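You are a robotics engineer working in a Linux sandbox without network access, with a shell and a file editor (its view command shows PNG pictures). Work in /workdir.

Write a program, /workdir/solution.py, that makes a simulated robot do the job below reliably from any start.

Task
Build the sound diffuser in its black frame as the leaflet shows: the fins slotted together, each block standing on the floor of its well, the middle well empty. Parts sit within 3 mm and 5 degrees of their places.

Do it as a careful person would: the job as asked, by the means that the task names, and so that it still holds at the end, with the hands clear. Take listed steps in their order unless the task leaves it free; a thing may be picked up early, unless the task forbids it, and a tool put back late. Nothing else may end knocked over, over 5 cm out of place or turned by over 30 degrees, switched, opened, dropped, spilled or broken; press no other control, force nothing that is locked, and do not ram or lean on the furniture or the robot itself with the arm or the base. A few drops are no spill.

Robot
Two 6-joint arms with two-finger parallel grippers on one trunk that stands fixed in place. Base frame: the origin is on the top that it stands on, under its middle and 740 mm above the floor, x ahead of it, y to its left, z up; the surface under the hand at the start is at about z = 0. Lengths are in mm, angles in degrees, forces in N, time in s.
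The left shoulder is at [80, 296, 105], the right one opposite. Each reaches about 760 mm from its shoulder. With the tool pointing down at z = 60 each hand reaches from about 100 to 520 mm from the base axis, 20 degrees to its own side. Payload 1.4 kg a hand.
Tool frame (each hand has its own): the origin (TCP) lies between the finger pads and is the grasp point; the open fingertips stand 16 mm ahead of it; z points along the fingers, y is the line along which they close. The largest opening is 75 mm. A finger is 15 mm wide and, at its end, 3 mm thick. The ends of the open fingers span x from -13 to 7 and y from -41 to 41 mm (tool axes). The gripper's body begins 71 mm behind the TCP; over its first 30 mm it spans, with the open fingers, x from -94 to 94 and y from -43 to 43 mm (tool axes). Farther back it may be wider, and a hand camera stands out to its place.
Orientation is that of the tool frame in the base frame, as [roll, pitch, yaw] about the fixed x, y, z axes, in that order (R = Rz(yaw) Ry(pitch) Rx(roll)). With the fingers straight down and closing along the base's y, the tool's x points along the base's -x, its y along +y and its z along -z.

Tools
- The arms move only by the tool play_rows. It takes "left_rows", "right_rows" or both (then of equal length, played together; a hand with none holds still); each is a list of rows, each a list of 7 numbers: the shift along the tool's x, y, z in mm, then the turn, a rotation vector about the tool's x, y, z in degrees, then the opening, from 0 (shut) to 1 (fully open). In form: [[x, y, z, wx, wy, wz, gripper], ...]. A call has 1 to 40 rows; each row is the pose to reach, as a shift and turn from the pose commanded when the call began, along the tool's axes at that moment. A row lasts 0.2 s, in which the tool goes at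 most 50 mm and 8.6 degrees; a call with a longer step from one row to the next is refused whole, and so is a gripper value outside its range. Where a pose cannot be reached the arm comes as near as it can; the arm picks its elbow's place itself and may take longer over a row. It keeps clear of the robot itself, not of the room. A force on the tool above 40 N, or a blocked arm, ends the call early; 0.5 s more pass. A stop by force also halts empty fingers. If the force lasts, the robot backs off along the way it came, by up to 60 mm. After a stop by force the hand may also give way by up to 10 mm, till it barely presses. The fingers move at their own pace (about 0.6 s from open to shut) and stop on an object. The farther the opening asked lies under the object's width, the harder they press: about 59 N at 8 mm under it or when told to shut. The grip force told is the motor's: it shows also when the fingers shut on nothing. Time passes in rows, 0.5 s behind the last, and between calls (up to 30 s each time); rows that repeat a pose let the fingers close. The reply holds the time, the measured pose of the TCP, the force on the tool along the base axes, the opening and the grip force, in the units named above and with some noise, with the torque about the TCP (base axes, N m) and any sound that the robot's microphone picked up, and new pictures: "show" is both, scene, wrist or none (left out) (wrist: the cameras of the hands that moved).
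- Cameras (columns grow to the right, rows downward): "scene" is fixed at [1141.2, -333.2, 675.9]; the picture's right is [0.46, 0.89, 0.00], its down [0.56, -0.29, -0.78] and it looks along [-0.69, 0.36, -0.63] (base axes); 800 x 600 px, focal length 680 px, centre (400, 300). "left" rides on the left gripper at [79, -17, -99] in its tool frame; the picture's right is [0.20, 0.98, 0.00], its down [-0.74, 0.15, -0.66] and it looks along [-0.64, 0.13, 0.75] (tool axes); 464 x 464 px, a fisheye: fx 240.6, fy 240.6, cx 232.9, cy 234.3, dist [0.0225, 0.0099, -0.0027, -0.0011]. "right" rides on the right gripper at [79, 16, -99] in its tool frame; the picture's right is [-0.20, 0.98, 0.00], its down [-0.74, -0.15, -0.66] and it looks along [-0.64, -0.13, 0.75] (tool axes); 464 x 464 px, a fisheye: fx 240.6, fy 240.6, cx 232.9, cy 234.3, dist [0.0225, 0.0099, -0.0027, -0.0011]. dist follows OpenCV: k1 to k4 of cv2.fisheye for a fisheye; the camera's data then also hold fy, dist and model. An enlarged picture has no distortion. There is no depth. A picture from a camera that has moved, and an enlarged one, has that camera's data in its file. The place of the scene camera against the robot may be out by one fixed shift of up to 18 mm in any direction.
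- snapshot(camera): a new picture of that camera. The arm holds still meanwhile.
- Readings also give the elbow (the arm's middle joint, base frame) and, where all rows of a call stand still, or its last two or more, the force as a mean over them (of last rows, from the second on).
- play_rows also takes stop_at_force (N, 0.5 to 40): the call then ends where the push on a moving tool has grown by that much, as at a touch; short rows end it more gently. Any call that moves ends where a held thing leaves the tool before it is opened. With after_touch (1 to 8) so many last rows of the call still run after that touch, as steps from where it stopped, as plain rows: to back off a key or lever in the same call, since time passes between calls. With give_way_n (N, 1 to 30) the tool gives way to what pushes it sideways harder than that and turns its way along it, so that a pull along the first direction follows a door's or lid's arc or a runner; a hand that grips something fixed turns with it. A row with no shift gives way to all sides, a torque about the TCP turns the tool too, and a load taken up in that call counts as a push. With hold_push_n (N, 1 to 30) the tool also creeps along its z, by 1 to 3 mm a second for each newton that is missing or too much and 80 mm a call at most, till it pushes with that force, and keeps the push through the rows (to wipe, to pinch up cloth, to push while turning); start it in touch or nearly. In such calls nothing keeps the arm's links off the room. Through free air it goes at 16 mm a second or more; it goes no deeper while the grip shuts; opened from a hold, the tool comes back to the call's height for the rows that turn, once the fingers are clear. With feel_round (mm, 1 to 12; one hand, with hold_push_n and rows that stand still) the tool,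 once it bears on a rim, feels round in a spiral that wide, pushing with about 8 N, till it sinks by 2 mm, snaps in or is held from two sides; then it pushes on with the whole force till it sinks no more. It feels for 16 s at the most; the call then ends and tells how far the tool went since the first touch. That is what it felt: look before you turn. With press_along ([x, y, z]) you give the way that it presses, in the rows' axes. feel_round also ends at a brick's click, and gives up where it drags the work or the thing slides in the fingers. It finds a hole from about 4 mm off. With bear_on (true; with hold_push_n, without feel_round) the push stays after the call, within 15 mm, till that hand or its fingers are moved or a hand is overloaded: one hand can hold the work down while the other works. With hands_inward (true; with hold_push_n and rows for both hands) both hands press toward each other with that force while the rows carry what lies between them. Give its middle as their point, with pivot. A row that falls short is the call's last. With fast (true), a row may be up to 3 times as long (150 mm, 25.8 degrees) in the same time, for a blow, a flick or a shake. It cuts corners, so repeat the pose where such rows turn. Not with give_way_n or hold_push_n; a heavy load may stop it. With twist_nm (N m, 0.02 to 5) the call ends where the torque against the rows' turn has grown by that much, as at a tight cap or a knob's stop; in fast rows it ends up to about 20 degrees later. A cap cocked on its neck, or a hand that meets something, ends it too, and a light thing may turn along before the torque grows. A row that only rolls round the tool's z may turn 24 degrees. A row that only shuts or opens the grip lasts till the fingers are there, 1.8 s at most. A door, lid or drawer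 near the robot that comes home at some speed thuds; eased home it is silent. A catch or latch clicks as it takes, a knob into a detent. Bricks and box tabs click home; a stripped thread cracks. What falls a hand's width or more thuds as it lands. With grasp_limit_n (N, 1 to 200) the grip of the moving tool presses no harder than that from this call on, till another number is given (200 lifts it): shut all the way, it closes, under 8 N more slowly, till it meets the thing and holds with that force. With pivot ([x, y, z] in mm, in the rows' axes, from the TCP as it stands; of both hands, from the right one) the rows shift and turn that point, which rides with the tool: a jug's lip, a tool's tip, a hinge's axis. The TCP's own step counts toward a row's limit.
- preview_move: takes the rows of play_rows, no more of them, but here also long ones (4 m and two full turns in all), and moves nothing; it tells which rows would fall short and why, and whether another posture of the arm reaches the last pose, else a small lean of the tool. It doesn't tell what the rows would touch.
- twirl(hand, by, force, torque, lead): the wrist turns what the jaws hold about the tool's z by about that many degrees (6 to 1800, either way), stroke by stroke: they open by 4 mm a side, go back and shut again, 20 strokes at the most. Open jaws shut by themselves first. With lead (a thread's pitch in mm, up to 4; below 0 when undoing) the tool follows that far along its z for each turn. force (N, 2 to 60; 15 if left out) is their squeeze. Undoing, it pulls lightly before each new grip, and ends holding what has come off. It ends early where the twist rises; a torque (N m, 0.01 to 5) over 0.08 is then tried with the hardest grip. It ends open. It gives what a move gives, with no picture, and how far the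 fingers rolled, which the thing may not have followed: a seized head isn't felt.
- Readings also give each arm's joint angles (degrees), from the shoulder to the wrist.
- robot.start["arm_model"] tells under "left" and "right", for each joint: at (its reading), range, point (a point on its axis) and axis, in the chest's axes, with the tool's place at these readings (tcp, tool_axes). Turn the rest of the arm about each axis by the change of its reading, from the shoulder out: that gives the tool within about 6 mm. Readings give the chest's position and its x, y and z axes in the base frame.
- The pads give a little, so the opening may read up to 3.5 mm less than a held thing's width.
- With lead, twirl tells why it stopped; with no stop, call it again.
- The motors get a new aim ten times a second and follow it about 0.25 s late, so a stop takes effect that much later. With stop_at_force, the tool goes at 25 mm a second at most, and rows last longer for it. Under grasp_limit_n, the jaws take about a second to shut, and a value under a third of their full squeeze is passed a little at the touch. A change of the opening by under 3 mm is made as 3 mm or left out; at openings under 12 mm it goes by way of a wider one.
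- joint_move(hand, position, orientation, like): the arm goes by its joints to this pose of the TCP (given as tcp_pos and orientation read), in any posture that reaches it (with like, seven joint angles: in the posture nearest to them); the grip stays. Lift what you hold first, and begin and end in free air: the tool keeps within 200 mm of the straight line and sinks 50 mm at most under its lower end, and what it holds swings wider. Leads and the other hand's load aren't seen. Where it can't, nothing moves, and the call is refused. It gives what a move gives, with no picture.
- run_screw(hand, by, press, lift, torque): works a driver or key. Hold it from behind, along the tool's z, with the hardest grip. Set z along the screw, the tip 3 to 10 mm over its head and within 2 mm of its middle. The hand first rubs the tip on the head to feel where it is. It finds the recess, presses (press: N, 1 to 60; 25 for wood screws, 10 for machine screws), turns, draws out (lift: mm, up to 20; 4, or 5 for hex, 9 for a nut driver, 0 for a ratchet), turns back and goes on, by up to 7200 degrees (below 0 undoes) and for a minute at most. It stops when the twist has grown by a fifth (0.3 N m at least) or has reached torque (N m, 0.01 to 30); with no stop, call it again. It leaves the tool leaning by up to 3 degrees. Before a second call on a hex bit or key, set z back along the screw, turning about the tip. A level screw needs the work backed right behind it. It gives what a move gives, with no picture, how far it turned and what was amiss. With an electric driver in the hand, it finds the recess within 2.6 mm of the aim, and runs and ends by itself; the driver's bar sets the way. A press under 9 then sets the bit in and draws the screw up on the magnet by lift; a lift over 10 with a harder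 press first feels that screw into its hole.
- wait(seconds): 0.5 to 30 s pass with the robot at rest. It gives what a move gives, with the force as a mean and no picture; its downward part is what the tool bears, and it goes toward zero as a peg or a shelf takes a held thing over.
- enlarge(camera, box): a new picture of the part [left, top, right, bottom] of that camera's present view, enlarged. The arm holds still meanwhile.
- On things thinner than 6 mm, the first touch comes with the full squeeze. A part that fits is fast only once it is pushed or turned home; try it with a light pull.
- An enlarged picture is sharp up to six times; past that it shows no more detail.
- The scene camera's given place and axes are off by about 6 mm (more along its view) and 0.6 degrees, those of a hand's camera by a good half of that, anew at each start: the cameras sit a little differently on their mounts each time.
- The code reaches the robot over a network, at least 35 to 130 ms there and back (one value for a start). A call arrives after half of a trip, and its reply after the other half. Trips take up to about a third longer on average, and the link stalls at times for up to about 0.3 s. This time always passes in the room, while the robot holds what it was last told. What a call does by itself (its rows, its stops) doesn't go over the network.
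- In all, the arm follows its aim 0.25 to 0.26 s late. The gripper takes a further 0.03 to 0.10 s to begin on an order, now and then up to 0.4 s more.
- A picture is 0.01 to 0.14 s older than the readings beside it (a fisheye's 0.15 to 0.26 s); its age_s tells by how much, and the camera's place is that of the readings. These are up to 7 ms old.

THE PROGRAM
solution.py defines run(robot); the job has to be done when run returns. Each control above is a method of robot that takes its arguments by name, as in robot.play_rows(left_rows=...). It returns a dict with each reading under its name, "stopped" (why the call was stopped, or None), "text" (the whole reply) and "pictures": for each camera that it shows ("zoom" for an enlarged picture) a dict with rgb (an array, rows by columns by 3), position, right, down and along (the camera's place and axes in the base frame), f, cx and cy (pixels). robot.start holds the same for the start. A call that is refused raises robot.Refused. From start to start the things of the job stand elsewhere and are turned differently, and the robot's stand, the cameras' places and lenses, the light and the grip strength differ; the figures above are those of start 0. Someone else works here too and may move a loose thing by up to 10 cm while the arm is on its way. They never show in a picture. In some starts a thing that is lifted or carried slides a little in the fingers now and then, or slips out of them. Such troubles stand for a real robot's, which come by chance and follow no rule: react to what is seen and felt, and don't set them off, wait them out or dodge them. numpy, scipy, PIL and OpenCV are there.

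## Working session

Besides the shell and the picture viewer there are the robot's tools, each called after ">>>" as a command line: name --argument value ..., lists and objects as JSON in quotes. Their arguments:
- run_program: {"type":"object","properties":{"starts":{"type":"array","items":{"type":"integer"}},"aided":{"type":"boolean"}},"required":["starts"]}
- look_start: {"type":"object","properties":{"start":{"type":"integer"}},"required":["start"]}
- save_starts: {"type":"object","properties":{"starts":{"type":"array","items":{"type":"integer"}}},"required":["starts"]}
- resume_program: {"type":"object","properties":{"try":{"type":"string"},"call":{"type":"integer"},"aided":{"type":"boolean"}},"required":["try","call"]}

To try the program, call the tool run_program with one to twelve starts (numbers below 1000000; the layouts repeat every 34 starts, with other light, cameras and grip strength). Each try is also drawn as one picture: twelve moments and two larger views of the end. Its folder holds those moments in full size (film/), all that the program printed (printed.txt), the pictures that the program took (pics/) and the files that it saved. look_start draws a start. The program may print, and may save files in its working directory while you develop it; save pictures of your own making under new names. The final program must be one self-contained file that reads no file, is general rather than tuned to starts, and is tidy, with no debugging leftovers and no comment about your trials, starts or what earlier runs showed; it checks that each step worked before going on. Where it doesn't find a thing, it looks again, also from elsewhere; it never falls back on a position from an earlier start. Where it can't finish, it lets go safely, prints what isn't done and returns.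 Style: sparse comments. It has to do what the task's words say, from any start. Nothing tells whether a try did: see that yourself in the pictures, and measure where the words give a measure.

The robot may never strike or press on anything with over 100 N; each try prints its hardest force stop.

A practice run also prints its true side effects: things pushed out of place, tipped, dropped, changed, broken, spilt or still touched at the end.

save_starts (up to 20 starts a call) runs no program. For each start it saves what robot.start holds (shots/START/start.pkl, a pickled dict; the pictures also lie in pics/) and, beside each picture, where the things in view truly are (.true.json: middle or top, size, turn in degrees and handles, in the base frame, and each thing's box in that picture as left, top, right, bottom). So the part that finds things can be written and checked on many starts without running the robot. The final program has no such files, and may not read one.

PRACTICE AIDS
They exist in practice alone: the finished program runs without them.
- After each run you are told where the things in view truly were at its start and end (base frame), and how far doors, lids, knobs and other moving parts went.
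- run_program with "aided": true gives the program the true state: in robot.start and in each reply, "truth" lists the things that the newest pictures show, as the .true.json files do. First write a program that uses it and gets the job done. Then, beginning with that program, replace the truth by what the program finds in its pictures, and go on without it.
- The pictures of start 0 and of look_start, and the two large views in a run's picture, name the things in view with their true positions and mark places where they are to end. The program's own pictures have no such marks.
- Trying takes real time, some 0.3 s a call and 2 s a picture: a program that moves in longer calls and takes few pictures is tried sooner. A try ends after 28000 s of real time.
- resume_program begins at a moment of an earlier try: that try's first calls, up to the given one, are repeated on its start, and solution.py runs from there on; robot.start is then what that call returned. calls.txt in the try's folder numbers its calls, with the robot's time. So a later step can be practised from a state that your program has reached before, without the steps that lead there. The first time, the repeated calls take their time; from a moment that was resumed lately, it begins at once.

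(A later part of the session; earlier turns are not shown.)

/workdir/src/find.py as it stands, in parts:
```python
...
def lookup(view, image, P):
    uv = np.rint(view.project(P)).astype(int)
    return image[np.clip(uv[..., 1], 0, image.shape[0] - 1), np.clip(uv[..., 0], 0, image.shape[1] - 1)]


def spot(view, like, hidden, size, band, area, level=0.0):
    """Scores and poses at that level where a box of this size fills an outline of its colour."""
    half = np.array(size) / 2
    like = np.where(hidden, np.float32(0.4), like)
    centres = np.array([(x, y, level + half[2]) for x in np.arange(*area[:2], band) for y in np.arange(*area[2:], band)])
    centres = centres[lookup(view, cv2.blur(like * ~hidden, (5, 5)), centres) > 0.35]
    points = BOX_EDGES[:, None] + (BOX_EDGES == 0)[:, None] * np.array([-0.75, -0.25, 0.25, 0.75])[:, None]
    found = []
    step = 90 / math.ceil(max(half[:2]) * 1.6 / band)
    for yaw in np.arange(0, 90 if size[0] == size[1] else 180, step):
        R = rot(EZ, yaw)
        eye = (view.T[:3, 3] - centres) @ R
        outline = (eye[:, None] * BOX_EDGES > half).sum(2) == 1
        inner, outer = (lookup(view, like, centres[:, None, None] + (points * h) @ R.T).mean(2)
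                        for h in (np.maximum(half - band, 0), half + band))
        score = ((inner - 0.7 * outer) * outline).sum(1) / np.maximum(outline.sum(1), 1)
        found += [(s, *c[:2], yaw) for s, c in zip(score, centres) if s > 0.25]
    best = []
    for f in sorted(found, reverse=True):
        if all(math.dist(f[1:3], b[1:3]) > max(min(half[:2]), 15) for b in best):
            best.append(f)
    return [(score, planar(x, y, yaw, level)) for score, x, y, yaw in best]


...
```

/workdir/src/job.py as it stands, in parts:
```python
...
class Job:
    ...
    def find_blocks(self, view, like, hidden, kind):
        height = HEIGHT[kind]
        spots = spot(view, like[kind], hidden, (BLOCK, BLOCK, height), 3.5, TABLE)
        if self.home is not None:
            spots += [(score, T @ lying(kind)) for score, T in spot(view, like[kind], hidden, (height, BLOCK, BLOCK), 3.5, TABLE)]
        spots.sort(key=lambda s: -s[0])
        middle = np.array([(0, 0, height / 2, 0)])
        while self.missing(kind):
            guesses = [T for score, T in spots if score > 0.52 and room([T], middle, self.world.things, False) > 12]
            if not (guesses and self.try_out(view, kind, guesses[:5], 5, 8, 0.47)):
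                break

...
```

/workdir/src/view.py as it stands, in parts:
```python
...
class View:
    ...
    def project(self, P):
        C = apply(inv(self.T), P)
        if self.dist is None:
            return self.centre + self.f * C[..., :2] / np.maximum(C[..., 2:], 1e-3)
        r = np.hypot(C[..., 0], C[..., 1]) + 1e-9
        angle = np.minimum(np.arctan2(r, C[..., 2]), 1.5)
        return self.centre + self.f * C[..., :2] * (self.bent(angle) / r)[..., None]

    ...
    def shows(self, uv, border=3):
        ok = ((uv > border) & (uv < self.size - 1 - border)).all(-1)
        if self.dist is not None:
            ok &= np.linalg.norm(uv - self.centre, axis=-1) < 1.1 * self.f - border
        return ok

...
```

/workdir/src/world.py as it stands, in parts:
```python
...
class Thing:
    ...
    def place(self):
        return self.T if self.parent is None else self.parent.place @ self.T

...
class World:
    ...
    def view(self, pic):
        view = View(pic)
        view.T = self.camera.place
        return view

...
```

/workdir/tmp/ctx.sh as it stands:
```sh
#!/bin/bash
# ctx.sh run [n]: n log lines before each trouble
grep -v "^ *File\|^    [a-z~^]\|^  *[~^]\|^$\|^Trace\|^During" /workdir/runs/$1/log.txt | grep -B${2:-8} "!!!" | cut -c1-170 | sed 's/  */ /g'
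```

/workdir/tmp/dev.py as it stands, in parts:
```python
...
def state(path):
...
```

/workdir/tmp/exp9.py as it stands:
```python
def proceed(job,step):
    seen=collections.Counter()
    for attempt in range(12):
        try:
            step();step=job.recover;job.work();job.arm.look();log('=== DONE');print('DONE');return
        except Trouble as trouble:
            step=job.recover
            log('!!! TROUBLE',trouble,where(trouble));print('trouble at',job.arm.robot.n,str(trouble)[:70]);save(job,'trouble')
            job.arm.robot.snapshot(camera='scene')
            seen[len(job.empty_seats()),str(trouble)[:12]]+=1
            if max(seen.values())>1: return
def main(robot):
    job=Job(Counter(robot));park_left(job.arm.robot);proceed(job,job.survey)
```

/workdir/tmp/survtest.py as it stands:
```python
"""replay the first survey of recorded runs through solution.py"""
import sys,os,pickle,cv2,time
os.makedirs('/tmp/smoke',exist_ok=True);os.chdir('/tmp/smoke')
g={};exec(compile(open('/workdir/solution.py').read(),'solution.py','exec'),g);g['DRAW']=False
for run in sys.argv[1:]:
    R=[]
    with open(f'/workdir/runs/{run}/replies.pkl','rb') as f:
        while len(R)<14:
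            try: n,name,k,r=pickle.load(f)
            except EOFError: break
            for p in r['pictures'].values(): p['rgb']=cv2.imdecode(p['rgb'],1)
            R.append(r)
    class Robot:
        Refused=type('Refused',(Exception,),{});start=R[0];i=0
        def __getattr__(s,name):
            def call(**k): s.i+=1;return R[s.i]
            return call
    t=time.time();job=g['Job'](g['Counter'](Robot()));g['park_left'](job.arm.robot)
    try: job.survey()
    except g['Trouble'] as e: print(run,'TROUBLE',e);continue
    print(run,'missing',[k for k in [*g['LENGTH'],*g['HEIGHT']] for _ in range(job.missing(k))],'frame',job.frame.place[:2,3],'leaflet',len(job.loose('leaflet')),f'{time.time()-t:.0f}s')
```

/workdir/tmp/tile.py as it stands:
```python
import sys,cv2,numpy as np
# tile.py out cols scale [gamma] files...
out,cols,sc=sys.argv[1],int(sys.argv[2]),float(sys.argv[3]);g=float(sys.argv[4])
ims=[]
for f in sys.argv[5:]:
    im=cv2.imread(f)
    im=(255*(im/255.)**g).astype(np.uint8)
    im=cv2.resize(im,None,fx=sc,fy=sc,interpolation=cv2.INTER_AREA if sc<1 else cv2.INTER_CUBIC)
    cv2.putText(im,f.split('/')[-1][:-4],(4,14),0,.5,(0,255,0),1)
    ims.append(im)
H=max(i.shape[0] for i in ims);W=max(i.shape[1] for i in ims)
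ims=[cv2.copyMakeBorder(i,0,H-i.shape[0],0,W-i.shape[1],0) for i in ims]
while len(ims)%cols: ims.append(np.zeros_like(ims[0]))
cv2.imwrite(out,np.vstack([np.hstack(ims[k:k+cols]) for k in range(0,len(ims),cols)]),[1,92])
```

```bash
cd /workdir && python tmp/survtest.py 027_start15 && grep -n "maple\|look" /tmp/smoke/log.txt | cut -c1-150;  python - <<'E'
exec(open('tmp/dev.py').read())
j=state('027_start15/state009.pkl')
for t in j.world.things: 
    if t.kind=='maple': print(t.kind,t.place[:3,3])
j=state('../../tmp/smoke/state009.pkl')
for t in j.world.things: 
    if t.kind=='maple': print('new',t.kind,t.place[:3,3])
E
```

```text
027_start15 missing ['maple'] frame [526.14 -78.  ] leaflet 1 4s
7:#5 look at [ 328.7  -189.84  270.63]
15:     fit maple? q0.65 n35 [-0.54 -0.76 -0.94] [ 0.48  0.01 -5.  ]
16:     fit maple? q0.90 n24 [-2.68 -1.34  2.48] [-0.02  0.01 -0.58]
17:     fit maple? q0.81 n27 [ 1.26  0.21 -1.73] [ 0.08 -0.21 -3.34]
18:     fit maple? q0.90 n24 [-2.68 -1.34  2.48] [-0.02  0.01 -0.58]
19:     fit maple? q0.65 n35 [ 0.05 -0.67 -1.18] [ 0.5   0.02 -4.99]
20:     fit maple? q0.81 n27 [ 1.88  0.4  -1.98] [ 0.08 -0.23 -3.33]
21:     fit maple? q0.81 n27 [ 1.88  0.4  -1.98] [ 0.08 -0.23 -3.33]
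22:     fit maple? q0.66 n35 [-0.42 -0.81 -0.85] [ 0.48  0.04 -5.12]
23:     fit maple? q0.66 n35 [-0.42 -0.81 -0.85] [ 0.48  0.04 -5.12]
62:#7 look at [307.02 -38.69 321.52]
67:     fit maple q0.00 n9 [-0.21 -0.54  0.1 ] [-0.04  0.16  0.21]
68:     fit maple q0.71 n29 [-0.64 -0.24  0.34] [ 0.17  0.   -0.71]
69:     fit maple q0.65 n20 [ 0.01 -0.36 -0.71] [0.09 0.02 0.43]
84:#9 look at [521.89 -86.82 251.43]
89:     fit maple q0.00 n0 [0. 0. 0.] [0. 0. 0.]
90:     fit maple q0.75 n36 [ 0.12 -0.73 -2.  ] [0.   0.11 0.74]
91:     fit maple q0.00 n0 [0. 0. 0.] [0. 0. 0.]
102:     fit maple? q0.00 n0 [0. 0. 0.] [0. 0. 0.]
103:     fit maple? q0.00 n0 [0. 0. 0.] [0. 0. 0.]
104:     fit maple? q0.00 n0 [0. 0. 0.] [0. 0. 0.]
105:     fit maple? q0.00 n0 [0. 0. 0.] [0. 0. 0.]
106:     fit maple? q0.00 n0 [0. 0. 0.] [0. 0. 0.]
107:     fit maple? q0.00 n0 [0. 0. 0.] [0. 0. 0.]
109:=== survey missing ['maple'] not upright [] frame [526.14 -78.  ]
maple [ 319.05 -156.93    0.  ]
maple [323.82 -79.73   0.  ]
maple [ 389.4  -207.79    0.  ]
maple [ 323.59 -240.76    0.  ]
new maple [ 319.31 -156.75    0.  ]
new maple [ 389.64 -207.54    0.  ]
new maple [324.06 -79.54   0.  ]
```

```bash
cd /workdir && python - <<'E'
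s=open('src/job.py').read()
s=s.replace("guesses[:5], 5, 8, 0.47","guesses[:10], 5, 8, 0.47")
open('src/job.py','w').write(s)
s=open('src/find.py').read()
s=s.replace("""    centres = centres[lookup(view, cv2.blur(like * ~hidden, (5, 5)), centres) > 0.35]
""","""    centres = centres[view.shows(view.project(centres)) & (lookup(view, cv2.blur(like * ~hidden, (5, 5)), centres) > 0.35)]
""")
open('src/find.py','w').write(s)
E
./build.sh tmp/devrun.py tmp/exp9.py && python tmp/survtest.py $(ls runs | grep -E '^(027|030)'); python tmp/survtest.py 027_start15 && grep -n "maple\|look" /tmp/smoke/log.txt | cut -c1-150 | tail -12; grep -n "maple\|look" runs/027_start15/log.txt | head -20 | cut -c1-150
```

```text
027_start10 missing [] frame [511.86 -14.35] leaflet 1 3s
027_start12 missing [] frame [503.47 -14.95] leaflet 1 3s
027_start13 missing [] frame [503.96 -56.35] leaflet 1 3s
027_start14 missing [] frame [479.08 -32.12] leaflet 1 4s
027_start15 missing [] frame [526.2  -78.02] leaflet 1 4s
027_start16 missing [] frame [496.12 -73.48] leaflet 1 3s
027_start35 missing [] frame [526.21 -16.51] leaflet 1 3s
027_start6 missing [] frame [ 492.88 -103.15] leaflet 1 3s
027_start69 missing [] frame [527.02 -16.84] leaflet 1 3s
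027_start7 missing [] frame [523.21 -24.37] leaflet 1 3s
030_start1 missing [] frame [525.8  -16.42] leaflet 1 3s
030_start3 missing [] frame [506.13 -74.12] leaflet 1 3s
030_start4 missing [] frame [490.54 -84.59] leaflet 1 3s
030_start7 missing [] frame [523.52 -24.35] leaflet 1 3s
027_start15 missing [] frame [526.2  -78.02] leaflet 1 3s
22:     fit maple? q0.66 n35 [-0.42 -0.81 -0.85] [ 0.48  0.04 -5.12]
23:     fit maple? q0.66 n35 [-0.42 -0.81 -0.85] [ 0.48  0.04 -5.12]
51:#7 look at [307.02 -38.69 321.52]
56:     fit maple q0.00 n9 [-0.21 -0.54  0.1 ] [-0.04  0.16  0.21]
57:     fit maple q0.71 n29 [-0.64 -0.24  0.34] [ 0.17  0.   -0.71]
58:     fit maple q0.65 n20 [ 0.01 -0.36 -0.71] [0.09 0.02 0.43]
73:#9 look at [521.89 -86.82 251.43]
78:     fit maple q0.00 n0 [0. 0. 0.] [0. 0. 0.]
79:     fit maple q0.75 n36 [ 0.12 -0.73 -2.  ] [0.   0.11 0.74]
80:     fit maple q0.00 n0 [0. 0. 0.] [0. 0. 0.]
91:     fit maple? q0.67 n25 [-3.53  0.47 -2.17] [-0.11  0.35  6.13]
92:     fit maple? q0.67 n25 [-3.53  0.47 -2.17] [-0.11  0.35  6.13]
7:#5 look at [ 328.7  -189.84  270.63]
11:     fit maple q0.90 n24 [-0.26  0.1   2.51] [-0.   -0.   -0.58]
12:     fit maple q0.65 n35 [-1.39  0.73 -1.03] [ 0.5   0.02 -5.03]
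13:     fit maple q0.81 n27 [ 0.16 -2.37 -1.51] [-0.02 -0.21  6.22]
30:#7 look at [306.55 -39.71 321.52]
35:     fit maple q0.77 n9 [ 0.15 -0.18  0.43] [ 0.04  0.03 -0.06]
36:     fit maple q0.66 n20 [-0.08 -0.46 -0.82] [0.1  0.01 0.42]
37:     fit maple q0.72 n29 [-0.26  0.05  0.3 ] [ 0.14 -0.03 -0.51]
49:#9 look at [521.88 -87.06 251.41]
54:     fit maple q0.00 n0 [0. 0. 0.] [0. 0. 0.]
55:     fit maple q0.00 n0 [0. 0. 0.] [0. 0. 0.]
56:     fit maple q0.75 n36 [ 0.15 -0.8  -1.97] [0.   0.14 0.83]
67:     fit maple q0.00 n0 [0. 0. 0.] [0. 0. 0.]
68:     fit maple q0.00 n0 [0. 0. 0.] [0. 0. 0.]
69:     fit maple q0.00 n0 [0. 0. 0.] [0. 0. 0.]
70:     fit maple q0.67 n25 [-0.39  1.5  -2.3 ] [-0.12  0.36  6.14]
72:=== survey [('short', 4), ('maple', 4), ('walnut', 4), ('bamboo', 3), ('padauk', 3), ('long', 2), ('frame', 1), ('rack', 1), ('leaflet', 1)] [-0.  
```

>>> run_program --starts '[1,3,4,7,0,2,5,6]'

```text
start 1: the program ran to its end; ended at 373 s after 211 calls; force stops 0; side effects: none; picture: runs/031_start1/film.png
truly, at the start (base frame, mm): diffuser frame middle [513.0, -19.0, 18.0], turned -5.0 degrees; long fin middle [760.0, 37.0, 22.0], turned 0.0 degrees; long fin middle [760.0, 75.0, 22.0], turned 0.0 degrees; short fin middle [760.0, -115.0, 22.0], turned 0.0 degrees; short fin middle [760.0, -77.0, 22.0], turned 0.0 degrees; short fin middle [760.0, -39.0, 22.0], turned 0.0 degrees; short fin middle [760.0, -1.0, 22.0], turned 0.0 degrees; maple diffuser block middle [310.0, -174.0, 25.0], turned 34.0 degrees; maple diffuser block middle [245.0, -181.0, 25.0], turned 0.0 degrees; maple diffuser block middle [173.0, -186.0, 25.0], turned 22.0 degrees; maple diffuser block middle [324.0, -103.0, 25.0], turned 17.0 degrees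; bamboo diffuser block middle [273.0, -44.0, 34.0], turned -5.0 degrees; bamboo diffuser block middle [270.0, 88.0, 34.0], turned -35.0 degrees; bamboo diffuser block middle [123.0, -122.0, 34.0], turned -20.0 degrees; padauk diffuser block middle [338.0, 21.0, 43.0], turned -2.0 degrees; padauk diffuser block middle [280.0, 20.0, 43.0], turned -1.0 degrees
truly, at the end (base frame, mm): diffuser frame middle [478.0, -211.0, 18.0], turned -10.0 degrees; long fin middle [481.0, -191.0, 35.0], turned -10.0 degrees; long fin middle [474.0, -231.0, 35.0], turned -10.0 degrees; short fin middle [539.0, -222.0, 35.0], turned 80.0 degrees; short fin middle [498.0, -215.0, 35.0], turned 80.0 degrees; short fin middle [458.0, -207.0, 35.0], turned 80.0 degrees; short fin middle [697.0, 0.0, 14.0], turned 7.0 degrees; maple diffuser block middle [310.0, -174.0, 25.0], turned 34.0 degrees; maple diffuser block middle [173.0, -186.0, 25.0], turned 22.0 degrees; maple diffuser block middle [324.0, -103.0, 25.0], turned 17.0 degrees; bamboo diffuser block middle [273.0, -44.0, 34.0], turned -5.0 degrees; bamboo diffuser block middle [270.0, 88.0, 34.0], turned -35.0 degrees; bamboo diffuser block middle [123.0, -122.0, 34.0], turned -20.0 degrees; padauk diffuser block middle [338.0, 21.0, 43.0], turned -2.0 degrees; padauk diffuser block middle [280.0, 20.0, 43.0], turned -1.0 degrees; padauk diffuser block middle [169.0, 20.0, 43.0], turned 7.0 degrees
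trouble at 186 the fingers missed
trouble at 198 a fin is not where it was
trouble at 210 a fin is not where it was

start 3: the program ran to its end; ended at 919 s after 470 calls; force stops 0; side effects: none; picture: runs/031_start3/film.png
truly, at the start (base frame, mm): diffuser frame middle [515.0, -78.0, 18.0], turned -8.0 degrees; long fin middle [760.0, 37.0, 22.0], turned 0.0 degrees; long fin middle [760.0, 75.0, 22.0], turned 0.0 degrees; short fin middle [760.0, -115.0, 22.0], turned 0.0 degrees; short fin middle [760.0, -77.0, 22.0], turned 0.0 degrees; short fin middle [760.0, -39.0, 22.0], turned 0.0 degrees; short fin middle [760.0, -1.0, 22.0], turned 0.0 degrees; maple diffuser block middle [345.0, -199.0, 25.0], turned 19.0 degrees; maple diffuser block middle [262.0, -204.0, 25.0], turned 14.0 degrees; maple diffuser block middle [331.0, -140.0, 25.0], turned -1.0 degrees; maple diffuser block middle [350.0, -75.0, 25.0], turned 10.0 degrees; bamboo diffuser block middle [268.0, -27.0, 34.0], turned -3.0 degrees; bamboo diffuser block middle [210.0, -44.0, 34.0], turned 0.0 degrees; bamboo diffuser block middle [106.0, -127.0, 34.0], turned 29.0 degrees; padauk diffuser block middle [327.0, 48.0, 43.0], turned -7.0 degrees; padauk diffuser block middle [259.0, 54.0, 43.0], turned -10.0 degrees
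truly, at the end (base frame, mm): diffuser frame middle [511.0, -135.0, 18.0], turned -18.0 degrees; long fin middle [518.0, -116.0, 35.0], turned -18.0 degrees; long fin middle [505.0, -155.0, 35.0], turned -18.0 degrees; short fin middle [570.0, -154.0, 35.0], turned 72.0 degrees; short fin middle [531.0, -142.0, 35.0], turned 72.0 degrees; short fin middle [492.0, -129.0, 35.0], turned 72.0 degrees; maple diffuser block middle [589.0, -160.0, 43.0], turned -108.0 degrees; maple diffuser block middle [537.0, -187.0, 43.0], turned -17.0 degrees; maple diffuser block middle [484.0, -84.0, 43.0], turned -18.0 degrees; maple diffuser block middle [460.0, -162.0, 43.0], turned -17.0 degrees; bamboo diffuser block middle [433.0, -110.0, 52.0], turned -108.0 degrees; bamboo diffuser block middle [499.0, -175.0, 52.0], turned -18.0 degrees; bamboo diffuser block middle [562.0, -108.0, 52.0], turned -108.0 degrees; padauk diffuser block middle [445.0, -71.0, 61.0], turned -108.0 degrees; padauk diffuser block middle [550.0, -147.0, 61.0], turned -108.0 degrees; padauk diffuser block middle [602.0, -121.0, 61.0], turned -108.0 degrees
trouble at 351 stopped in row 10 (right hand): the held thing left the tool; the comm
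trouble at 450 the frame is not where it was
DONE

start 4: the program ran to its end; ended at 723 s after 382 calls; force stops 0; side effects: df walnut3 is still touched; picture: runs/031_start4/film.png
truly, at the start (base frame, mm): diffuser frame middle [490.0, -86.0, 18.0], turned 8.0 degrees; long fin middle [760.0, 37.0, 22.0], turned 0.0 degrees; long fin middle [760.0, 75.0, 22.0], turned 0.0 degrees; short fin middle [760.0, -115.0, 22.0], turned 0.0 degrees; short fin middle [760.0, -77.0, 22.0], turned 0.0 degrees; short fin middle [760.0, -39.0, 22.0], turned 0.0 degrees; short fin middle [760.0, -1.0, 22.0], turned 0.0 degrees; maple diffuser block middle [330.0, -97.0, 25.0], turned 4.0 degrees; maple diffuser block middle [247.0, -199.0, 25.0], turned 0.0 degrees; maple diffuser block middle [180.0, -110.0, 25.0], turned 36.0 degrees; maple diffuser block middle [315.0, -156.0, 25.0], turned 10.0 degrees; bamboo diffuser block middle [270.0, -53.0, 34.0], turned 13.0 degrees; bamboo diffuser block middle [193.0, -23.0, 34.0], turned -33.0 degrees; bamboo diffuser block middle [104.0, -90.0, 34.0], turned 14.0 degrees; padauk diffuser block middle [385.0, 40.0, 43.0], turned 4.0 degrees; padauk diffuser block middle [265.0, 30.0, 43.0], turned -31.0 degrees
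truly, at the end (base frame, mm): diffuser frame middle [486.0, -216.0, 18.0], turned -11.0 degrees; long fin middle [490.0, -196.0, 35.0], turned -11.0 degrees; long fin middle [481.0, -236.0, 35.0], turned -11.0 degrees; short fin middle [546.0, -228.0, 35.0], turned 79.0 degrees; short fin middle [465.0, -212.0, 35.0], turned 79.0 degrees; maple diffuser block middle [437.0, -248.0, 43.0], turned -11.0 degrees; maple diffuser block middle [566.0, -232.0, 43.0], turned -11.0 degrees; maple diffuser block middle [518.0, -264.0, 43.0], turned -11.0 degrees; maple diffuser block middle [453.0, -167.0, 43.0], turned -11.0 degrees; bamboo diffuser block middle [405.0, -200.0, 52.0], turned -11.0 degrees; bamboo diffuser block middle [478.0, -256.0, 52.0], turned -101.0 degrees; bamboo diffuser block middle [534.0, -183.0, 52.0], turned -101.0 degrees; padauk diffuser block middle [413.0, -160.0, 61.0], turned -11.0 degrees; padauk diffuser block middle [526.0, -224.0, 61.0], turned -101.0 degrees; padauk diffuser block middle [574.0, -191.0, 61.0], turned -11.0 degrees; walnut diffuser block middle [491.0, -194.0, 74.0], turned -10.0 degrees
trouble at 339 stopped in row 31 (right hand): the held thing left the tool; the comm
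trouble at 357 the frame is not where it was
trouble at 381 the frame is not where it was

start 7: the program ran to its end; ended at 191 s after 105 calls; force stops 0; side effects: none; picture: runs/031_start7/film.png
truly, at the start (base frame, mm): diffuser frame middle [512.0, -30.0, 18.0], turned 9.0 degrees; long fin middle [760.0, 37.0, 22.0], turned 0.0 degrees; long fin middle [760.0, 75.0, 22.0], turned 0.0 degrees; short fin middle [760.0, -115.0, 22.0], turned 0.0 degrees; short fin middle [760.0, -77.0, 22.0], turned 0.0 degrees; short fin middle [760.0, -39.0, 22.0], turned 0.0 degrees; short fin middle [760.0, -1.0, 22.0], turned 0.0 degrees; maple diffuser block middle [411.0, -215.0, 25.0], turned 32.0 degrees; maple diffuser block middle [297.0, -174.0, 25.0], turned -25.0 degrees; maple diffuser block middle [204.0, -163.0, 25.0], turned -2.0 degrees; maple diffuser block middle [327.0, -75.0, 25.0], turned 4.0 degrees; bamboo diffuser block middle [269.0, -49.0, 34.0], turned 4.0 degrees; bamboo diffuser block middle [181.0, -28.0, 34.0], turned 4.0 degrees; bamboo diffuser block middle [112.0, -80.0, 34.0], turned -34.0 degrees; padauk diffuser block middle [322.0, 60.0, 43.0], turned 13.0 degrees; padauk diffuser block middle [256.0, 90.0, 43.0], turned 13.0 degrees
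truly, at the end (base frame, mm): diffuser frame middle [485.0, -217.0, 18.0], turned -10.0 degrees; long fin middle [489.0, -196.0, 35.0], turned -10.0 degrees; long fin middle [673.0, 102.0, 10.0], turned 12.0 degrees; short fin middle [760.0, -115.0, 22.0], turned 0.0 degrees; short fin middle [760.0, -76.0, 22.0], turned 0.0 degrees; short fin middle [760.0, -38.0, 22.0], turned 0.0 degrees; short fin middle [760.0, -1.0, 22.0], turned 0.0 degrees; maple diffuser block middle [239.0, -241.0, 25.0], turned 18.0 degrees; maple diffuser block middle [297.0, -174.0, 25.0], turned -25.0 degrees; maple diffuser block middle [204.0, -163.0, 25.0], turned -2.0 degrees; maple diffuser block middle [327.0, -75.0, 25.0], turned 4.0 degrees; bamboo diffuser block middle [269.0, -49.0, 34.0], turned 4.0 degrees; bamboo diffuser block middle [181.0, -28.0, 34.0], turned 4.0 degrees; bamboo diffuser block middle [112.0, -80.0, 34.0], turned -34.0 degrees; padauk diffuser block middle [322.0, 60.0, 43.0], turned 13.0 degrees; padauk diffuser block middle [256.0, 90.0, 43.0], turned 13.0 degrees
trouble at 80 the fingers missed
trouble at 92 a fin is not where it was
trouble at 104 a fin is not where it was

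start 0: the program ran to its end; ended at 808 s after 411 calls; force stops 0; side effects: none; picture: runs/031_start0/film.png
truly, at the start (base frame, mm): diffuser frame middle [489.0, -79.0, 18.0], turned 5.0 degrees; long fin middle [760.0, 37.0, 22.0], turned 0.0 degrees; long fin middle [760.0, 75.0, 22.0], turned 0.0 degrees; short fin middle [760.0, -115.0, 22.0], turned 0.0 degrees; short fin middle [760.0, -77.0, 22.0], turned 0.0 degrees; short fin middle [760.0, -39.0, 22.0], turned 0.0 degrees; short fin middle [760.0, -1.0, 22.0], turned 0.0 degrees; maple diffuser block middle [335.0, -172.0, 25.0], turned 7.0 degrees; maple diffuser block middle [269.0, -200.0, 25.0], turned 3.0 degrees; maple diffuser block middle [157.0, -147.0, 25.0], turned -20.0 degrees; maple diffuser block middle [313.0, -112.0, 25.0], turned 12.0 degrees; bamboo diffuser block middle [251.0, -53.0, 34.0], turned 0.0 degrees; bamboo diffuser block middle [193.0, -33.0, 34.0], turned -8.0 degrees; bamboo diffuser block middle [120.0, -29.0, 34.0], turned 9.0 degrees; padauk diffuser block middle [405.0, 77.0, 43.0], turned -14.0 degrees; padauk diffuser block middle [258.0, 27.0, 43.0], turned -8.0 degrees
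truly, at the end (base frame, mm): diffuser frame middle [485.0, -212.0, 18.0], turned -11.0 degrees; long fin middle [489.0, -192.0, 35.0], turned -10.0 degrees; long fin middle [481.0, -232.0, 35.0], turned -11.0 degrees; short fin middle [546.0, -224.0, 35.0], turned 79.0 degrees; short fin middle [505.0, -216.0, 35.0], turned 79.0 degrees; short fin middle [465.0, -209.0, 35.0], turned 80.0 degrees; short fin middle [425.0, -201.0, 35.0], turned 79.0 degrees; maple diffuser block middle [566.0, -227.0, 43.0], turned -11.0 degrees; maple diffuser block middle [437.0, -245.0, 43.0], turned -10.0 degrees; bamboo diffuser block middle [405.0, -197.0, 52.0], turned -101.0 degrees; bamboo diffuser block middle [478.0, -253.0, 52.0], turned -100.0 degrees; bamboo diffuser block middle [533.0, -180.0, 52.0], turned -101.0 degrees; padauk diffuser block middle [412.0, -157.0, 61.0], turned -100.0 degrees; padauk diffuser block middle [526.0, -220.0, 61.0], turned -101.0 degrees; padauk diffuser block middle [574.0, -187.0, 61.0], turned -100.0 degrees; walnut diffuser block middle [559.0, -268.0, 70.0], turned -99.0 degrees
trouble at 222 stopped in row 2 (right hand): the held thing left the tool; the comma
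trouble at 394 stopped in row 2 (right hand): the held thing left the tool; the comma
trouble at 410 stopped in row 2 (right hand): the held thing left the tool; the comma

start 2: the program ran to its end; ended at 407 s after 218 calls; force stops 0; side effects: none; picture: runs/031_start2/film.png
truly, at the start (base frame, mm): diffuser frame middle [499.0, -57.0, 18.0], turned -24.0 degrees; long fin middle [760.0, 37.0, 22.0], turned 0.0 degrees; long fin middle [760.0, 75.0, 22.0], turned 0.0 degrees; short fin middle [760.0, -115.0, 22.0], turned 0.0 degrees; short fin middle [760.0, -77.0, 22.0], turned 0.0 degrees; short fin middle [760.0, -39.0, 22.0], turned 0.0 degrees; short fin middle [760.0, -1.0, 22.0], turned 0.0 degrees; maple diffuser block middle [386.0, -212.0, 25.0], turned 22.0 degrees; maple diffuser block middle [267.0, -203.0, 25.0], turned -11.0 degrees; maple diffuser block middle [220.0, -137.0, 25.0], turned -14.0 degrees; maple diffuser block middle [329.0, -20.0, 25.0], turned 14.0 degrees; bamboo diffuser block middle [270.0, -52.0, 34.0], turned 0.0 degrees; bamboo diffuser block middle [184.0, -17.0, 34.0], turned 18.0 degrees; bamboo diffuser block middle [127.0, -152.0, 34.0], turned -20.0 degrees; padauk diffuser block middle [319.0, 42.0, 43.0], turned 7.0 degrees; padauk diffuser block middle [253.0, 28.0, 43.0], turned 4.0 degrees
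truly, at the end (base frame, mm): diffuser frame middle [480.0, -212.0, 18.0], turned -12.0 degrees; long fin middle [485.0, -192.0, 35.0], turned -12.0 degrees; long fin middle [476.0, -232.0, 35.0], turned -12.0 degrees; short fin middle [541.0, -225.0, 35.0], turned 78.0 degrees; short fin middle [501.0, -217.0, 35.0], turned 78.0 degrees; short fin middle [460.0, -208.0, 35.0], turned 78.0 degrees; short fin middle [706.0, -16.0, 16.0], turned -25.0 degrees; maple diffuser block middle [310.0, -132.0, 25.0], turned 34.0 degrees; maple diffuser block middle [267.0, -203.0, 25.0], turned -11.0 degrees; maple diffuser block middle [220.0, -137.0, 25.0], turned -14.0 degrees; maple diffuser block middle [329.0, -20.0, 25.0], turned 14.0 degrees; bamboo diffuser block middle [270.0, -52.0, 34.0], turned 0.0 degrees; bamboo diffuser block middle [184.0, -17.0, 34.0], turned 18.0 degrees; bamboo diffuser block middle [127.0, -152.0, 34.0], turned -20.0 degrees; padauk diffuser block middle [319.0, 42.0, 43.0], turned 7.0 degrees; padauk diffuser block middle [253.0, 28.0, 43.0], turned 4.0 degrees
trouble at 193 the fingers missed
trouble at 205 a fin is not where it was
trouble at 217 a fin is not where it was

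start 5: the program ran to its end; ended at 860 s after 440 calls; force stops 0; side effects: none; picture: runs/031_start5/film.png
truly, at the start (base frame, mm): diffuser frame middle [489.0, -33.0, 18.0], turned -2.0 degrees; long fin middle [760.0, 37.0, 22.0], turned 0.0 degrees; long fin middle [760.0, 75.0, 22.0], turned 0.0 degrees; short fin middle [760.0, -115.0, 22.0], turned 0.0 degrees; short fin middle [760.0, -77.0, 22.0], turned 0.0 degrees; short fin middle [760.0, -39.0, 22.0], turned 0.0 degrees; short fin middle [760.0, -1.0, 22.0], turned 0.0 degrees; maple diffuser block middle [430.0, -169.0, 25.0], turned 32.0 degrees; maple diffuser block middle [289.0, -106.0, 25.0], turned 15.0 degrees; maple diffuser block middle [297.0, -236.0, 25.0], turned 35.0 degrees; maple diffuser block middle [329.0, -21.0, 25.0], turned -7.0 degrees; bamboo diffuser block middle [243.0, 50.0, 34.0], turned 19.0 degrees; bamboo diffuser block middle [225.0, -51.0, 34.0], turned -6.0 degrees; bamboo diffuser block middle [132.0, -155.0, 34.0], turned -23.0 degrees; padauk diffuser block middle [425.0, 129.0, 43.0], turned 4.0 degrees; padauk diffuser block middle [328.0, 41.0, 43.0], turned 17.0 degrees
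truly, at the end (base frame, mm): diffuser frame middle [499.0, -94.0, 18.0], turned -11.0 degrees; long fin middle [502.0, -74.0, 35.0], turned -12.0 degrees; long fin middle [494.0, -115.0, 35.0], turned -11.0 degrees; short fin middle [559.0, -106.0, 35.0], turned 78.0 degrees; short fin middle [518.0, -98.0, 35.0], turned 78.0 degrees; short fin middle [478.0, -90.0, 35.0], turned 78.0 degrees; short fin middle [438.0, -82.0, 35.0], turned 79.0 degrees; maple diffuser block middle [579.0, -110.0, 43.0], turned -12.0 degrees; maple diffuser block middle [530.0, -143.0, 43.0], turned -12.0 degrees; maple diffuser block middle [450.0, -127.0, 43.0], turned -11.0 degrees; maple diffuser block middle [466.0, -45.0, 43.0], turned -101.0 degrees; bamboo diffuser block middle [418.0, -77.0, 52.0], turned -12.0 degrees; bamboo diffuser block middle [490.0, -135.0, 52.0], turned -101.0 degrees; bamboo diffuser block middle [547.0, -62.0, 52.0], turned -11.0 degrees; padauk diffuser block middle [587.0, -70.0, 61.0], turned -101.0 degrees; padauk diffuser block middle [426.0, -37.0, 61.0], turned -11.0 degrees
trouble at 214 a maple block is not where it was
trouble at 266 no maple part is to be seen
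DONE

start 6: the program ran to its end; ended at 794 s after 411 calls; force stops 0; side effects: none; picture: runs/031_start6/film.png
truly, at the start (base frame, mm): diffuser frame middle [495.0, -100.0, 18.0], turned 0.0 degrees; long fin middle [760.0, 37.0, 22.0], turned 0.0 degrees; long fin middle [760.0, 75.0, 22.0], turned 0.0 degrees; short fin middle [760.0, -115.0, 22.0], turned 0.0 degrees; short fin middle [760.0, -77.0, 22.0], turned 0.0 degrees; short fin middle [760.0, -39.0, 22.0], turned 0.0 degrees; short fin middle [760.0, -1.0, 22.0], turned 0.0 degrees; maple diffuser block middle [376.0, -226.0, 25.0], turned 19.0 degrees; maple diffuser block middle [308.0, -120.0, 25.0], turned 1.0 degrees; maple diffuser block middle [248.0, -175.0, 25.0], turned -11.0 degrees; maple diffuser block middle [347.0, -66.0, 25.0], turned -1.0 degrees; bamboo diffuser block middle [255.0, -44.0, 34.0], turned -18.0 degrees; bamboo diffuser block middle [182.0, -47.0, 34.0], turned 6.0 degrees; bamboo diffuser block middle [103.0, 7.0, 34.0], turned -29.0 degrees; padauk diffuser block middle [323.0, 14.0, 43.0], turned 12.0 degrees; padauk diffuser block middle [262.0, 28.0, 43.0], turned -5.0 degrees
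truly, at the end (base frame, mm): diffuser frame middle [495.0, -161.0, 18.0], turned -10.0 degrees; long fin middle [499.0, -141.0, 35.0], turned -10.0 degrees; long fin middle [492.0, -182.0, 35.0], turned -10.0 degrees; short fin middle [556.0, -172.0, 35.0], turned 80.0 degrees; short fin middle [515.0, -165.0, 35.0], turned 80.0 degrees; short fin middle [475.0, -158.0, 35.0], turned 80.0 degrees; short fin middle [435.0, -151.0, 35.0], turned 80.0 degrees; maple diffuser block middle [528.0, -209.0, 43.0], turned -10.0 degrees; maple diffuser block middle [462.0, -114.0, 43.0], turned -10.0 degrees; maple diffuser block middle [576.0, -175.0, 43.0], turned -100.0 degrees; maple diffuser block middle [448.0, -195.0, 43.0], turned -10.0 degrees; bamboo diffuser block middle [415.0, -147.0, 52.0], turned -100.0 degrees; bamboo diffuser block middle [543.0, -128.0, 52.0], turned -100.0 degrees; bamboo diffuser block middle [488.0, -202.0, 52.0], turned -100.0 degrees; padauk diffuser block middle [421.0, -107.0, 61.0], turned -10.0 degrees; padauk diffuser block middle [536.0, -168.0, 61.0], turned -100.0 degrees
DONE
```

```bash
cd /workdir && for s in 6 5; do echo "--- $s"; grep -A40 "=== move_frame" runs/031_start$s/log.txt | tail -22 | cut -c1-170 | sed 's/  */ /g'; done
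```

```text
--- 6
 line to [220.77 122.78 127.63] miss [0.44 1.3 1.87] [ 0.17 -0.09 0. ]
--
=== move_frame [ 493.43 -105.1 0. ]
#402 t778 play_rows 4 F [-5. -0.3 -3.8] gap 54.4 0.1 
#403 look at [ 390.36 -241.04 157.3 ]
 fit frame q0.62 n600 [ 0.36 0.11 -0.6 ] [-0.32 0.13 -0.09]
 fit frame? q0.61 n612 [ 0.42 0.15 -0.64] [-0.3 0.12 -0.1 ]
#404 t781 play_rows 6 F [3.2 0.2 2.5] gap 54.4 0.1 
 line to [ 389.56 -241.48 116.8 ] miss [1.28 0.44 1.03] [ 0.29 -0.5 0.04]
#405 t783 play_rows 1 F [1.6 0.9 0.9] gap 35.4 54.8 
#406 t786 play_rows 14 F [ -8.5 -12.5 -0.4] gap 35.4 54.6 
 line to [ 410.63 -136.42 116.82] miss [ -6.51 -45.48 5.78] [-8.91 0.84 -5.67]
#407 t788 play_rows 1 F [-5. -8. 1.3] gap 51.0 3.4 
#408 t789 play_rows 4 F [3.2 1.9 1.5] gap 50.3 0.1 
 line to [ 400.16 -172.97 181.41] miss [0.04 1.04 3.49] [ 0.38 -0.48 0.16]
#409 look at [ 400.07 -171.88 184.59]
 fit frame q0.61 n594 [1.04 2.57 0.35] [-0.2 0.03 -4.52]
 fit frame? q0.61 n594 [1.05 2.56 0.34] [-0.2 0.03 -4.52]
#410 t794 play_rows 15 F [ 2.4 -0.1 2.8] gap 50.3 0.1 
#411 look at [ 327.86 -189.19 272.12]
=== DONE
real 1187.4587898254395 cpu 47.703755735
--- 5
 line to [149.57 -50.75 116.54] miss [ 1.77 -0.49 4. ] [ 0.43 -0.22 -0.41]
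--
=== move_frame [493.87 -35.39 0. ]
#431 t842 play_rows 4 F [-5.7 -0.6 -3.2] gap 54.4 0.1 
#432 look at [ 394.53 -239.5 156.39]
 fit frame q0.57 n630 [ 0.12 -0.31 -0.21] [-0.16 0.05 -0.1 ]
 fit frame? q0.57 n639 [ 0.13 -0.31 -0.22] [-0.15 0.05 -0.1 ]
#433 t845 play_rows 6 F [3.6 0.1 1.7] gap 54.4 0.0 
 line to [ 393.86 -238.89 117.01] miss [1.52 0.19 2.48] [ 0.34 -0.61 -0.22]
#434 t847 play_rows 1 F [2.8 0.4 1.4] gap 35.5 57.0 
#435 t852 play_rows 22 F [ -4.8 -11.2 -0.4] gap 35.3 56.9 
 line to [408.6 -63.9 118.59] miss [ 0.04 -44.14 4.03] [-8.3 -0.21 -6.17]
#436 t853 play_rows 1 F [-2.8 -8.2 0.5] gap 50.8 3.3 
#437 t854 play_rows 4 F [-3.7 -3.4 -4.9] gap 50.4 0.1 
 line to [ 404.75 -100.81 181.1 ] miss [-0.97 1.22 0.9 ] [ 0.14 -0.09 0.36]
#438 look at [404.06 -99.37 183.1 ]
 fit frame q0.57 n598 [ 3.03 -0.8 0.04] [-0.13 0.05 -3.49]
 fit frame? q0.57 n597 [ 3.03 -0.83 0.04] [-0.14 0.05 -3.5 ]
#439 t859 play_rows 15 F [2.7 0.6 2.1] gap 50.4 0.0 
#440 look at [ 329.05 -189. 271.78]
=== DONE
real 1265.0598022937775 cpu 60.227778634
```

View /workdir/runs/031_start6/film.png

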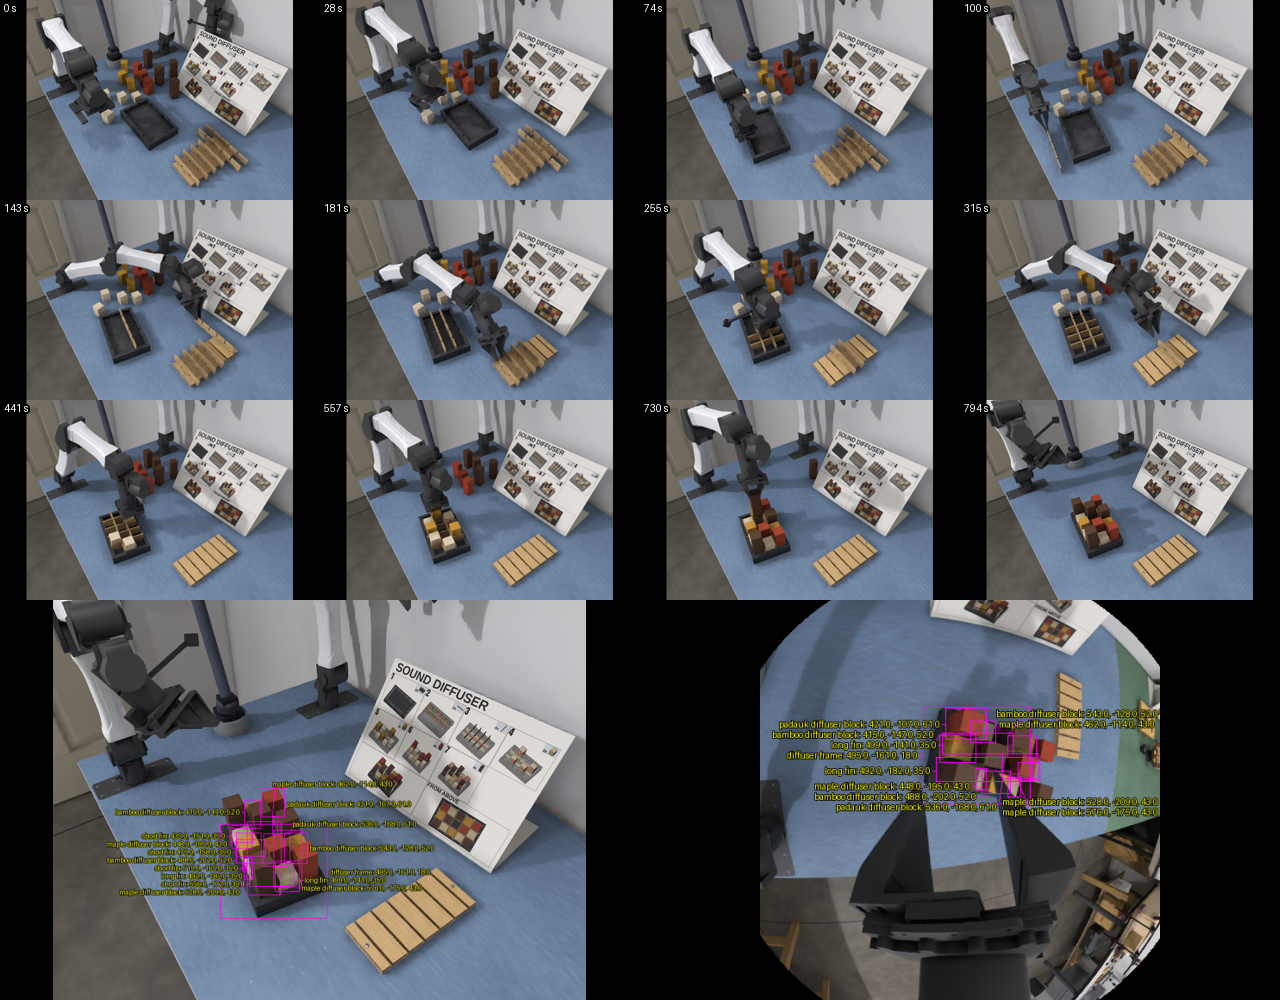

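```bash
cd /workdir && for s in 1 7 2; do echo "--- $s"; tmp/ctx.sh 031_start$s 22 | head -23; done
```

```text
--- 1
#174 t298 play_rows 1 F [ 0.6 -0.4 1.5] gap 15.8 0.1 
#175 t299 play_rows 3 F [-3.9 -0.8 -3.9] gap 15.8 0.0 
 line to [ 472.89 -211.94 96.4 ] miss [-1.12 -0.14 -1.87] [-0.04 0.5 0.06]
=== saved 175 in
=== fill_grooves short [-61.5 0. 18. ]
#176 t304 play_rows 22 F [-6. -1.7 0.8] gap 23.8 0.0 
#177 look at [686.97 -2.88 66.77]
 fit rack q0.52 n341 [-0.2 -0.54 -0.42] [ 0.01 0. -0.04]
 fit short q0.42 n35 [-0.09 -0. 0.11] [ 0.04 0.06 -0.05]
#178 t308 play_rows 9 F [-3.3 -0.4 0.8] gap 23.8 0.0 
 line to [707.89 -2.22 39.22] miss [0.06 2.65 6.66] [ 0.26 -0.3 -0.02]
#179 t308 play_rows 1 F [-3.5 -1.7 0.9] gap 23.8 0.0 
#180 t309 play_rows 1 F [-9.3 -4.1 1.4] gap 23.8 0.2 
 settled miss [-1.87 -2.47 -5.93] [-0.41 0.3 0.16]
#181 t310 play_rows 1 F [-4. 0.6 0. ] gap 4.6 59.4 
#182 t314 play_rows 14 F [8.3 3.8 0.7] gap 3.0 58.5 
 line to [637.03 -2.28 37.95] miss [ 8.81 -2.94 10.45] [ 0.87 -2.5 -0.77]
#183 t315 play_rows 1 F [5.2 2.1 0.6] gap 3.0 58.9 
#184 t316 play_rows 1 F [ 3. 1.5 -1.1] gap 14.2 0.0 
#185 t317 play_rows 5 F [-8.2 -6.4 -0.4] gap 14.2 0.1 
 line to [647. 2.54 39.74] miss [ 0.49 -0.76 3.7 ] [ 0.19 -0.25 0.2 ]
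#186 t318 play_rows 1 F [-5. -4.9 -0.2] gap 0.0 44.4 
!!! TROUBLE the fingers missed work:1488 g:1583 fill_grooves:1451 draw_fin:1382 shut_on:1154
--- 7
#68 t115 play_rows 1 F [0.2 0.6 0.9] gap 16.0 0.0 
#69 t116 play_rows 3 F [-11.4 -2.8 -3.6] gap 16.0 0.1 
 line to [ 500.39 -188.85 91.77] miss [-1.75 -0.33 -2.35] [-0.14 0.63 -0.04]
=== saved 69 in
=== fill_grooves long [ 0. -20.5 18. ]
#70 t120 play_rows 15 F [0.6 1.3 2. ] gap 24.0 0.0 
#71 look at [647.8 74.94 64.74]
 fit rack q0.47 n326 [ 1.27 0.35 -0.36] [-0.11 -0.17 -0.07]
 fit long q0.55 n36 [-0.81 -0.16 0.17] [-0.01 -0.05 -0.02]
#72 t123 play_rows 8 F [-4.7 -3.2 0.1] gap 24.0 0.1 
 line to [668.03 77.07 39.17] miss [-2.58 1.36 -1.73] [-0.36 0.44 0.14]
#73 t124 play_rows 1 F [5.4 3.4 1.2] gap 24.0 0.0 
#74 t125 play_rows 1 F [-12.9 -8.5 0.6] gap 24.0 0.1 
 settled miss [0.55 0.65 3.61] [ 1.27 -1.2 0.15]
#75 t126 play_rows 1 F [-16.9 -7.6 1.3] gap 3.8 53.1 
#76 t130 play_rows 19 F [ 7.6 6.1 -2.1] gap 2.8 53.3 
 line to [573.17 76.03 37.89] miss [ 0.93 -2.22 -5.42] [-0.31 0.68 -0.18]
#77 t131 play_rows 1 F [ 4.1 4.1 -0.2] gap 2.8 52.8 
#78 t132 play_rows 1 F [ 3.8 2.4 -1.1] gap 14.0 0.0 
#79 t134 play_rows 6 F [-3.8 -3.6 0.2] gap 14.0 0.0 
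 line to [590.22 82.37 33.42] miss [ -3.37 -3.22 -12.04] [-1.2 1.52 0.11]
#80 t135 play_rows 1 F [ 3.9 2.7 -0.5] gap 0.0 40.8 
!!! TROUBLE the fingers missed work:1488 g:1583 fill_grooves:1451 draw_fin:1393 shut_on:1154
--- 2
#181 t331 play_rows 1 F [ 0.4 -0.2 0.8] gap 16.1 0.0 
#182 t332 play_rows 3 F [ 4.7 0.7 -0.7] gap 16.1 0.1 
 line to [ 462.51 -206.58 94.85] miss [-0.91 -0.16 -0.25] [-0.22 0.13 -0.05]
=== saved 182 in
=== fill_grooves short [-61.5 0. 18. ]
#183 t337 play_rows 24 F [-8. -4.3 1. ] gap 24.0 0.1 
#184 look at [673.09 2.52 62.75]
 fit rack q0.55 n333 [-0.15 -0.5 -0.03] [-0.02 -0.06 -0.15]
 fit short q0.48 n20 [-0.03 0.2 -0.12] [-0.1 -0.1 -0.11]
#185 t340 play_rows 8 F [ 2. 1.4 -0.2] gap 24.0 0.0 
 line to [693.51 2.05 39.56] miss [0.85 2.71 3.19] [ 0.11 -0.31 0. ]
#186 t341 play_rows 1 F [11.3 7.5 1.2] gap 24.0 0.1 
#187 t342 play_rows 1 F [ 8.5 5.4 -0.9] gap 24.0 0.1 
 settled miss [2.33 1.26 6.34] [ 0.46 -0.72 0.08]
#188 t343 play_rows 1 F [-2.6 -0.2 1.6] gap 3.3 56.3 
#189 t346 play_rows 13 F [9.3 4.4 0.7] gap 2.6 56.6 
 line to [634.65 1.93 38.3 ] miss [11.83 -1.32 15.24] [ 1.97 -2.93 -1.42]
#190 t347 play_rows 1 F [6.5 3.2 0.4] gap 2.6 56.2 
#191 t348 play_rows 1 F [ 1.2 -0.2 -0.5] gap 13.6 0.1 
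#192 t350 play_rows 4 F [-7.6 -4.9 -0.8] gap 13.6 0.0 
 line to [643.85 4.18 39.74] miss [-0.1 -1.92 1.31] [ 0.1 0.03 -0.16]
#193 t350 play_rows 1 F [-5.3 -5. -0.7] gap 0.0 43.5 
!!! TROUBLE the fingers missed work:1488 g:1583 fill_grooves:1451 draw_fin:1382 shut_on:1154
```

```bash
cd /workdir && ls runs/031_start1/pics | tail -12; ls runs/031_start1/*.jpg | tail -8; python tmp/tile.py tmp/a.png 3 0.55 0.8 runs/031_start1/pics/*scene.png runs/031_start7/pics/*scene.png 2>&1 | tail -2; ls runs/031_start{1,7,2}/pics/*scene.png
```

```text
235_scene.json
235_scene.png
240_right.json
240_right.png
242_right.json
242_right.png
245_right.json
245_right.png
247_right.json
247_right.png
248_scene.json
248_scene.png
runs/031_start1/v192.jpg
runs/031_start1/v194.jpg
runs/031_start1/v196.jpg
runs/031_start1/v198.jpg
runs/031_start1/v204.jpg
runs/031_start1/v206.jpg
runs/031_start1/v208.jpg
runs/031_start1/v210.jpg
runs/031_start1/pics/000_scene.png
runs/031_start1/pics/222_scene.png
runs/031_start1/pics/235_scene.png
runs/031_start1/pics/248_scene.png
runs/031_start2/pics/000_scene.png
runs/031_start2/pics/230_scene.png
runs/031_start2/pics/243_scene.png
runs/031_start2/pics/256_scene.png
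runs/031_start7/pics/000_scene.png
runs/031_start7/pics/100_scene.png
runs/031_start7/pics/114_scene.png
runs/031_start7/pics/128_scene.png
```

```bash
cd /workdir && python - <<'E'
import cv2,numpy as np
ims=[]
for f in ('031_start1/pics/222','031_start2/pics/230','031_start7/pics/100'):
    im=cv2.imread(f'runs/{f}_scene.png')[230:570,400:760];ims.append(cv2.resize(im,None,fx=1.3,fy=1.3,interpolation=cv2.INTER_CUBIC))
cv2.imwrite('tmp/a.png',np.hstack(ims))
E
```

```text
(no output)
```

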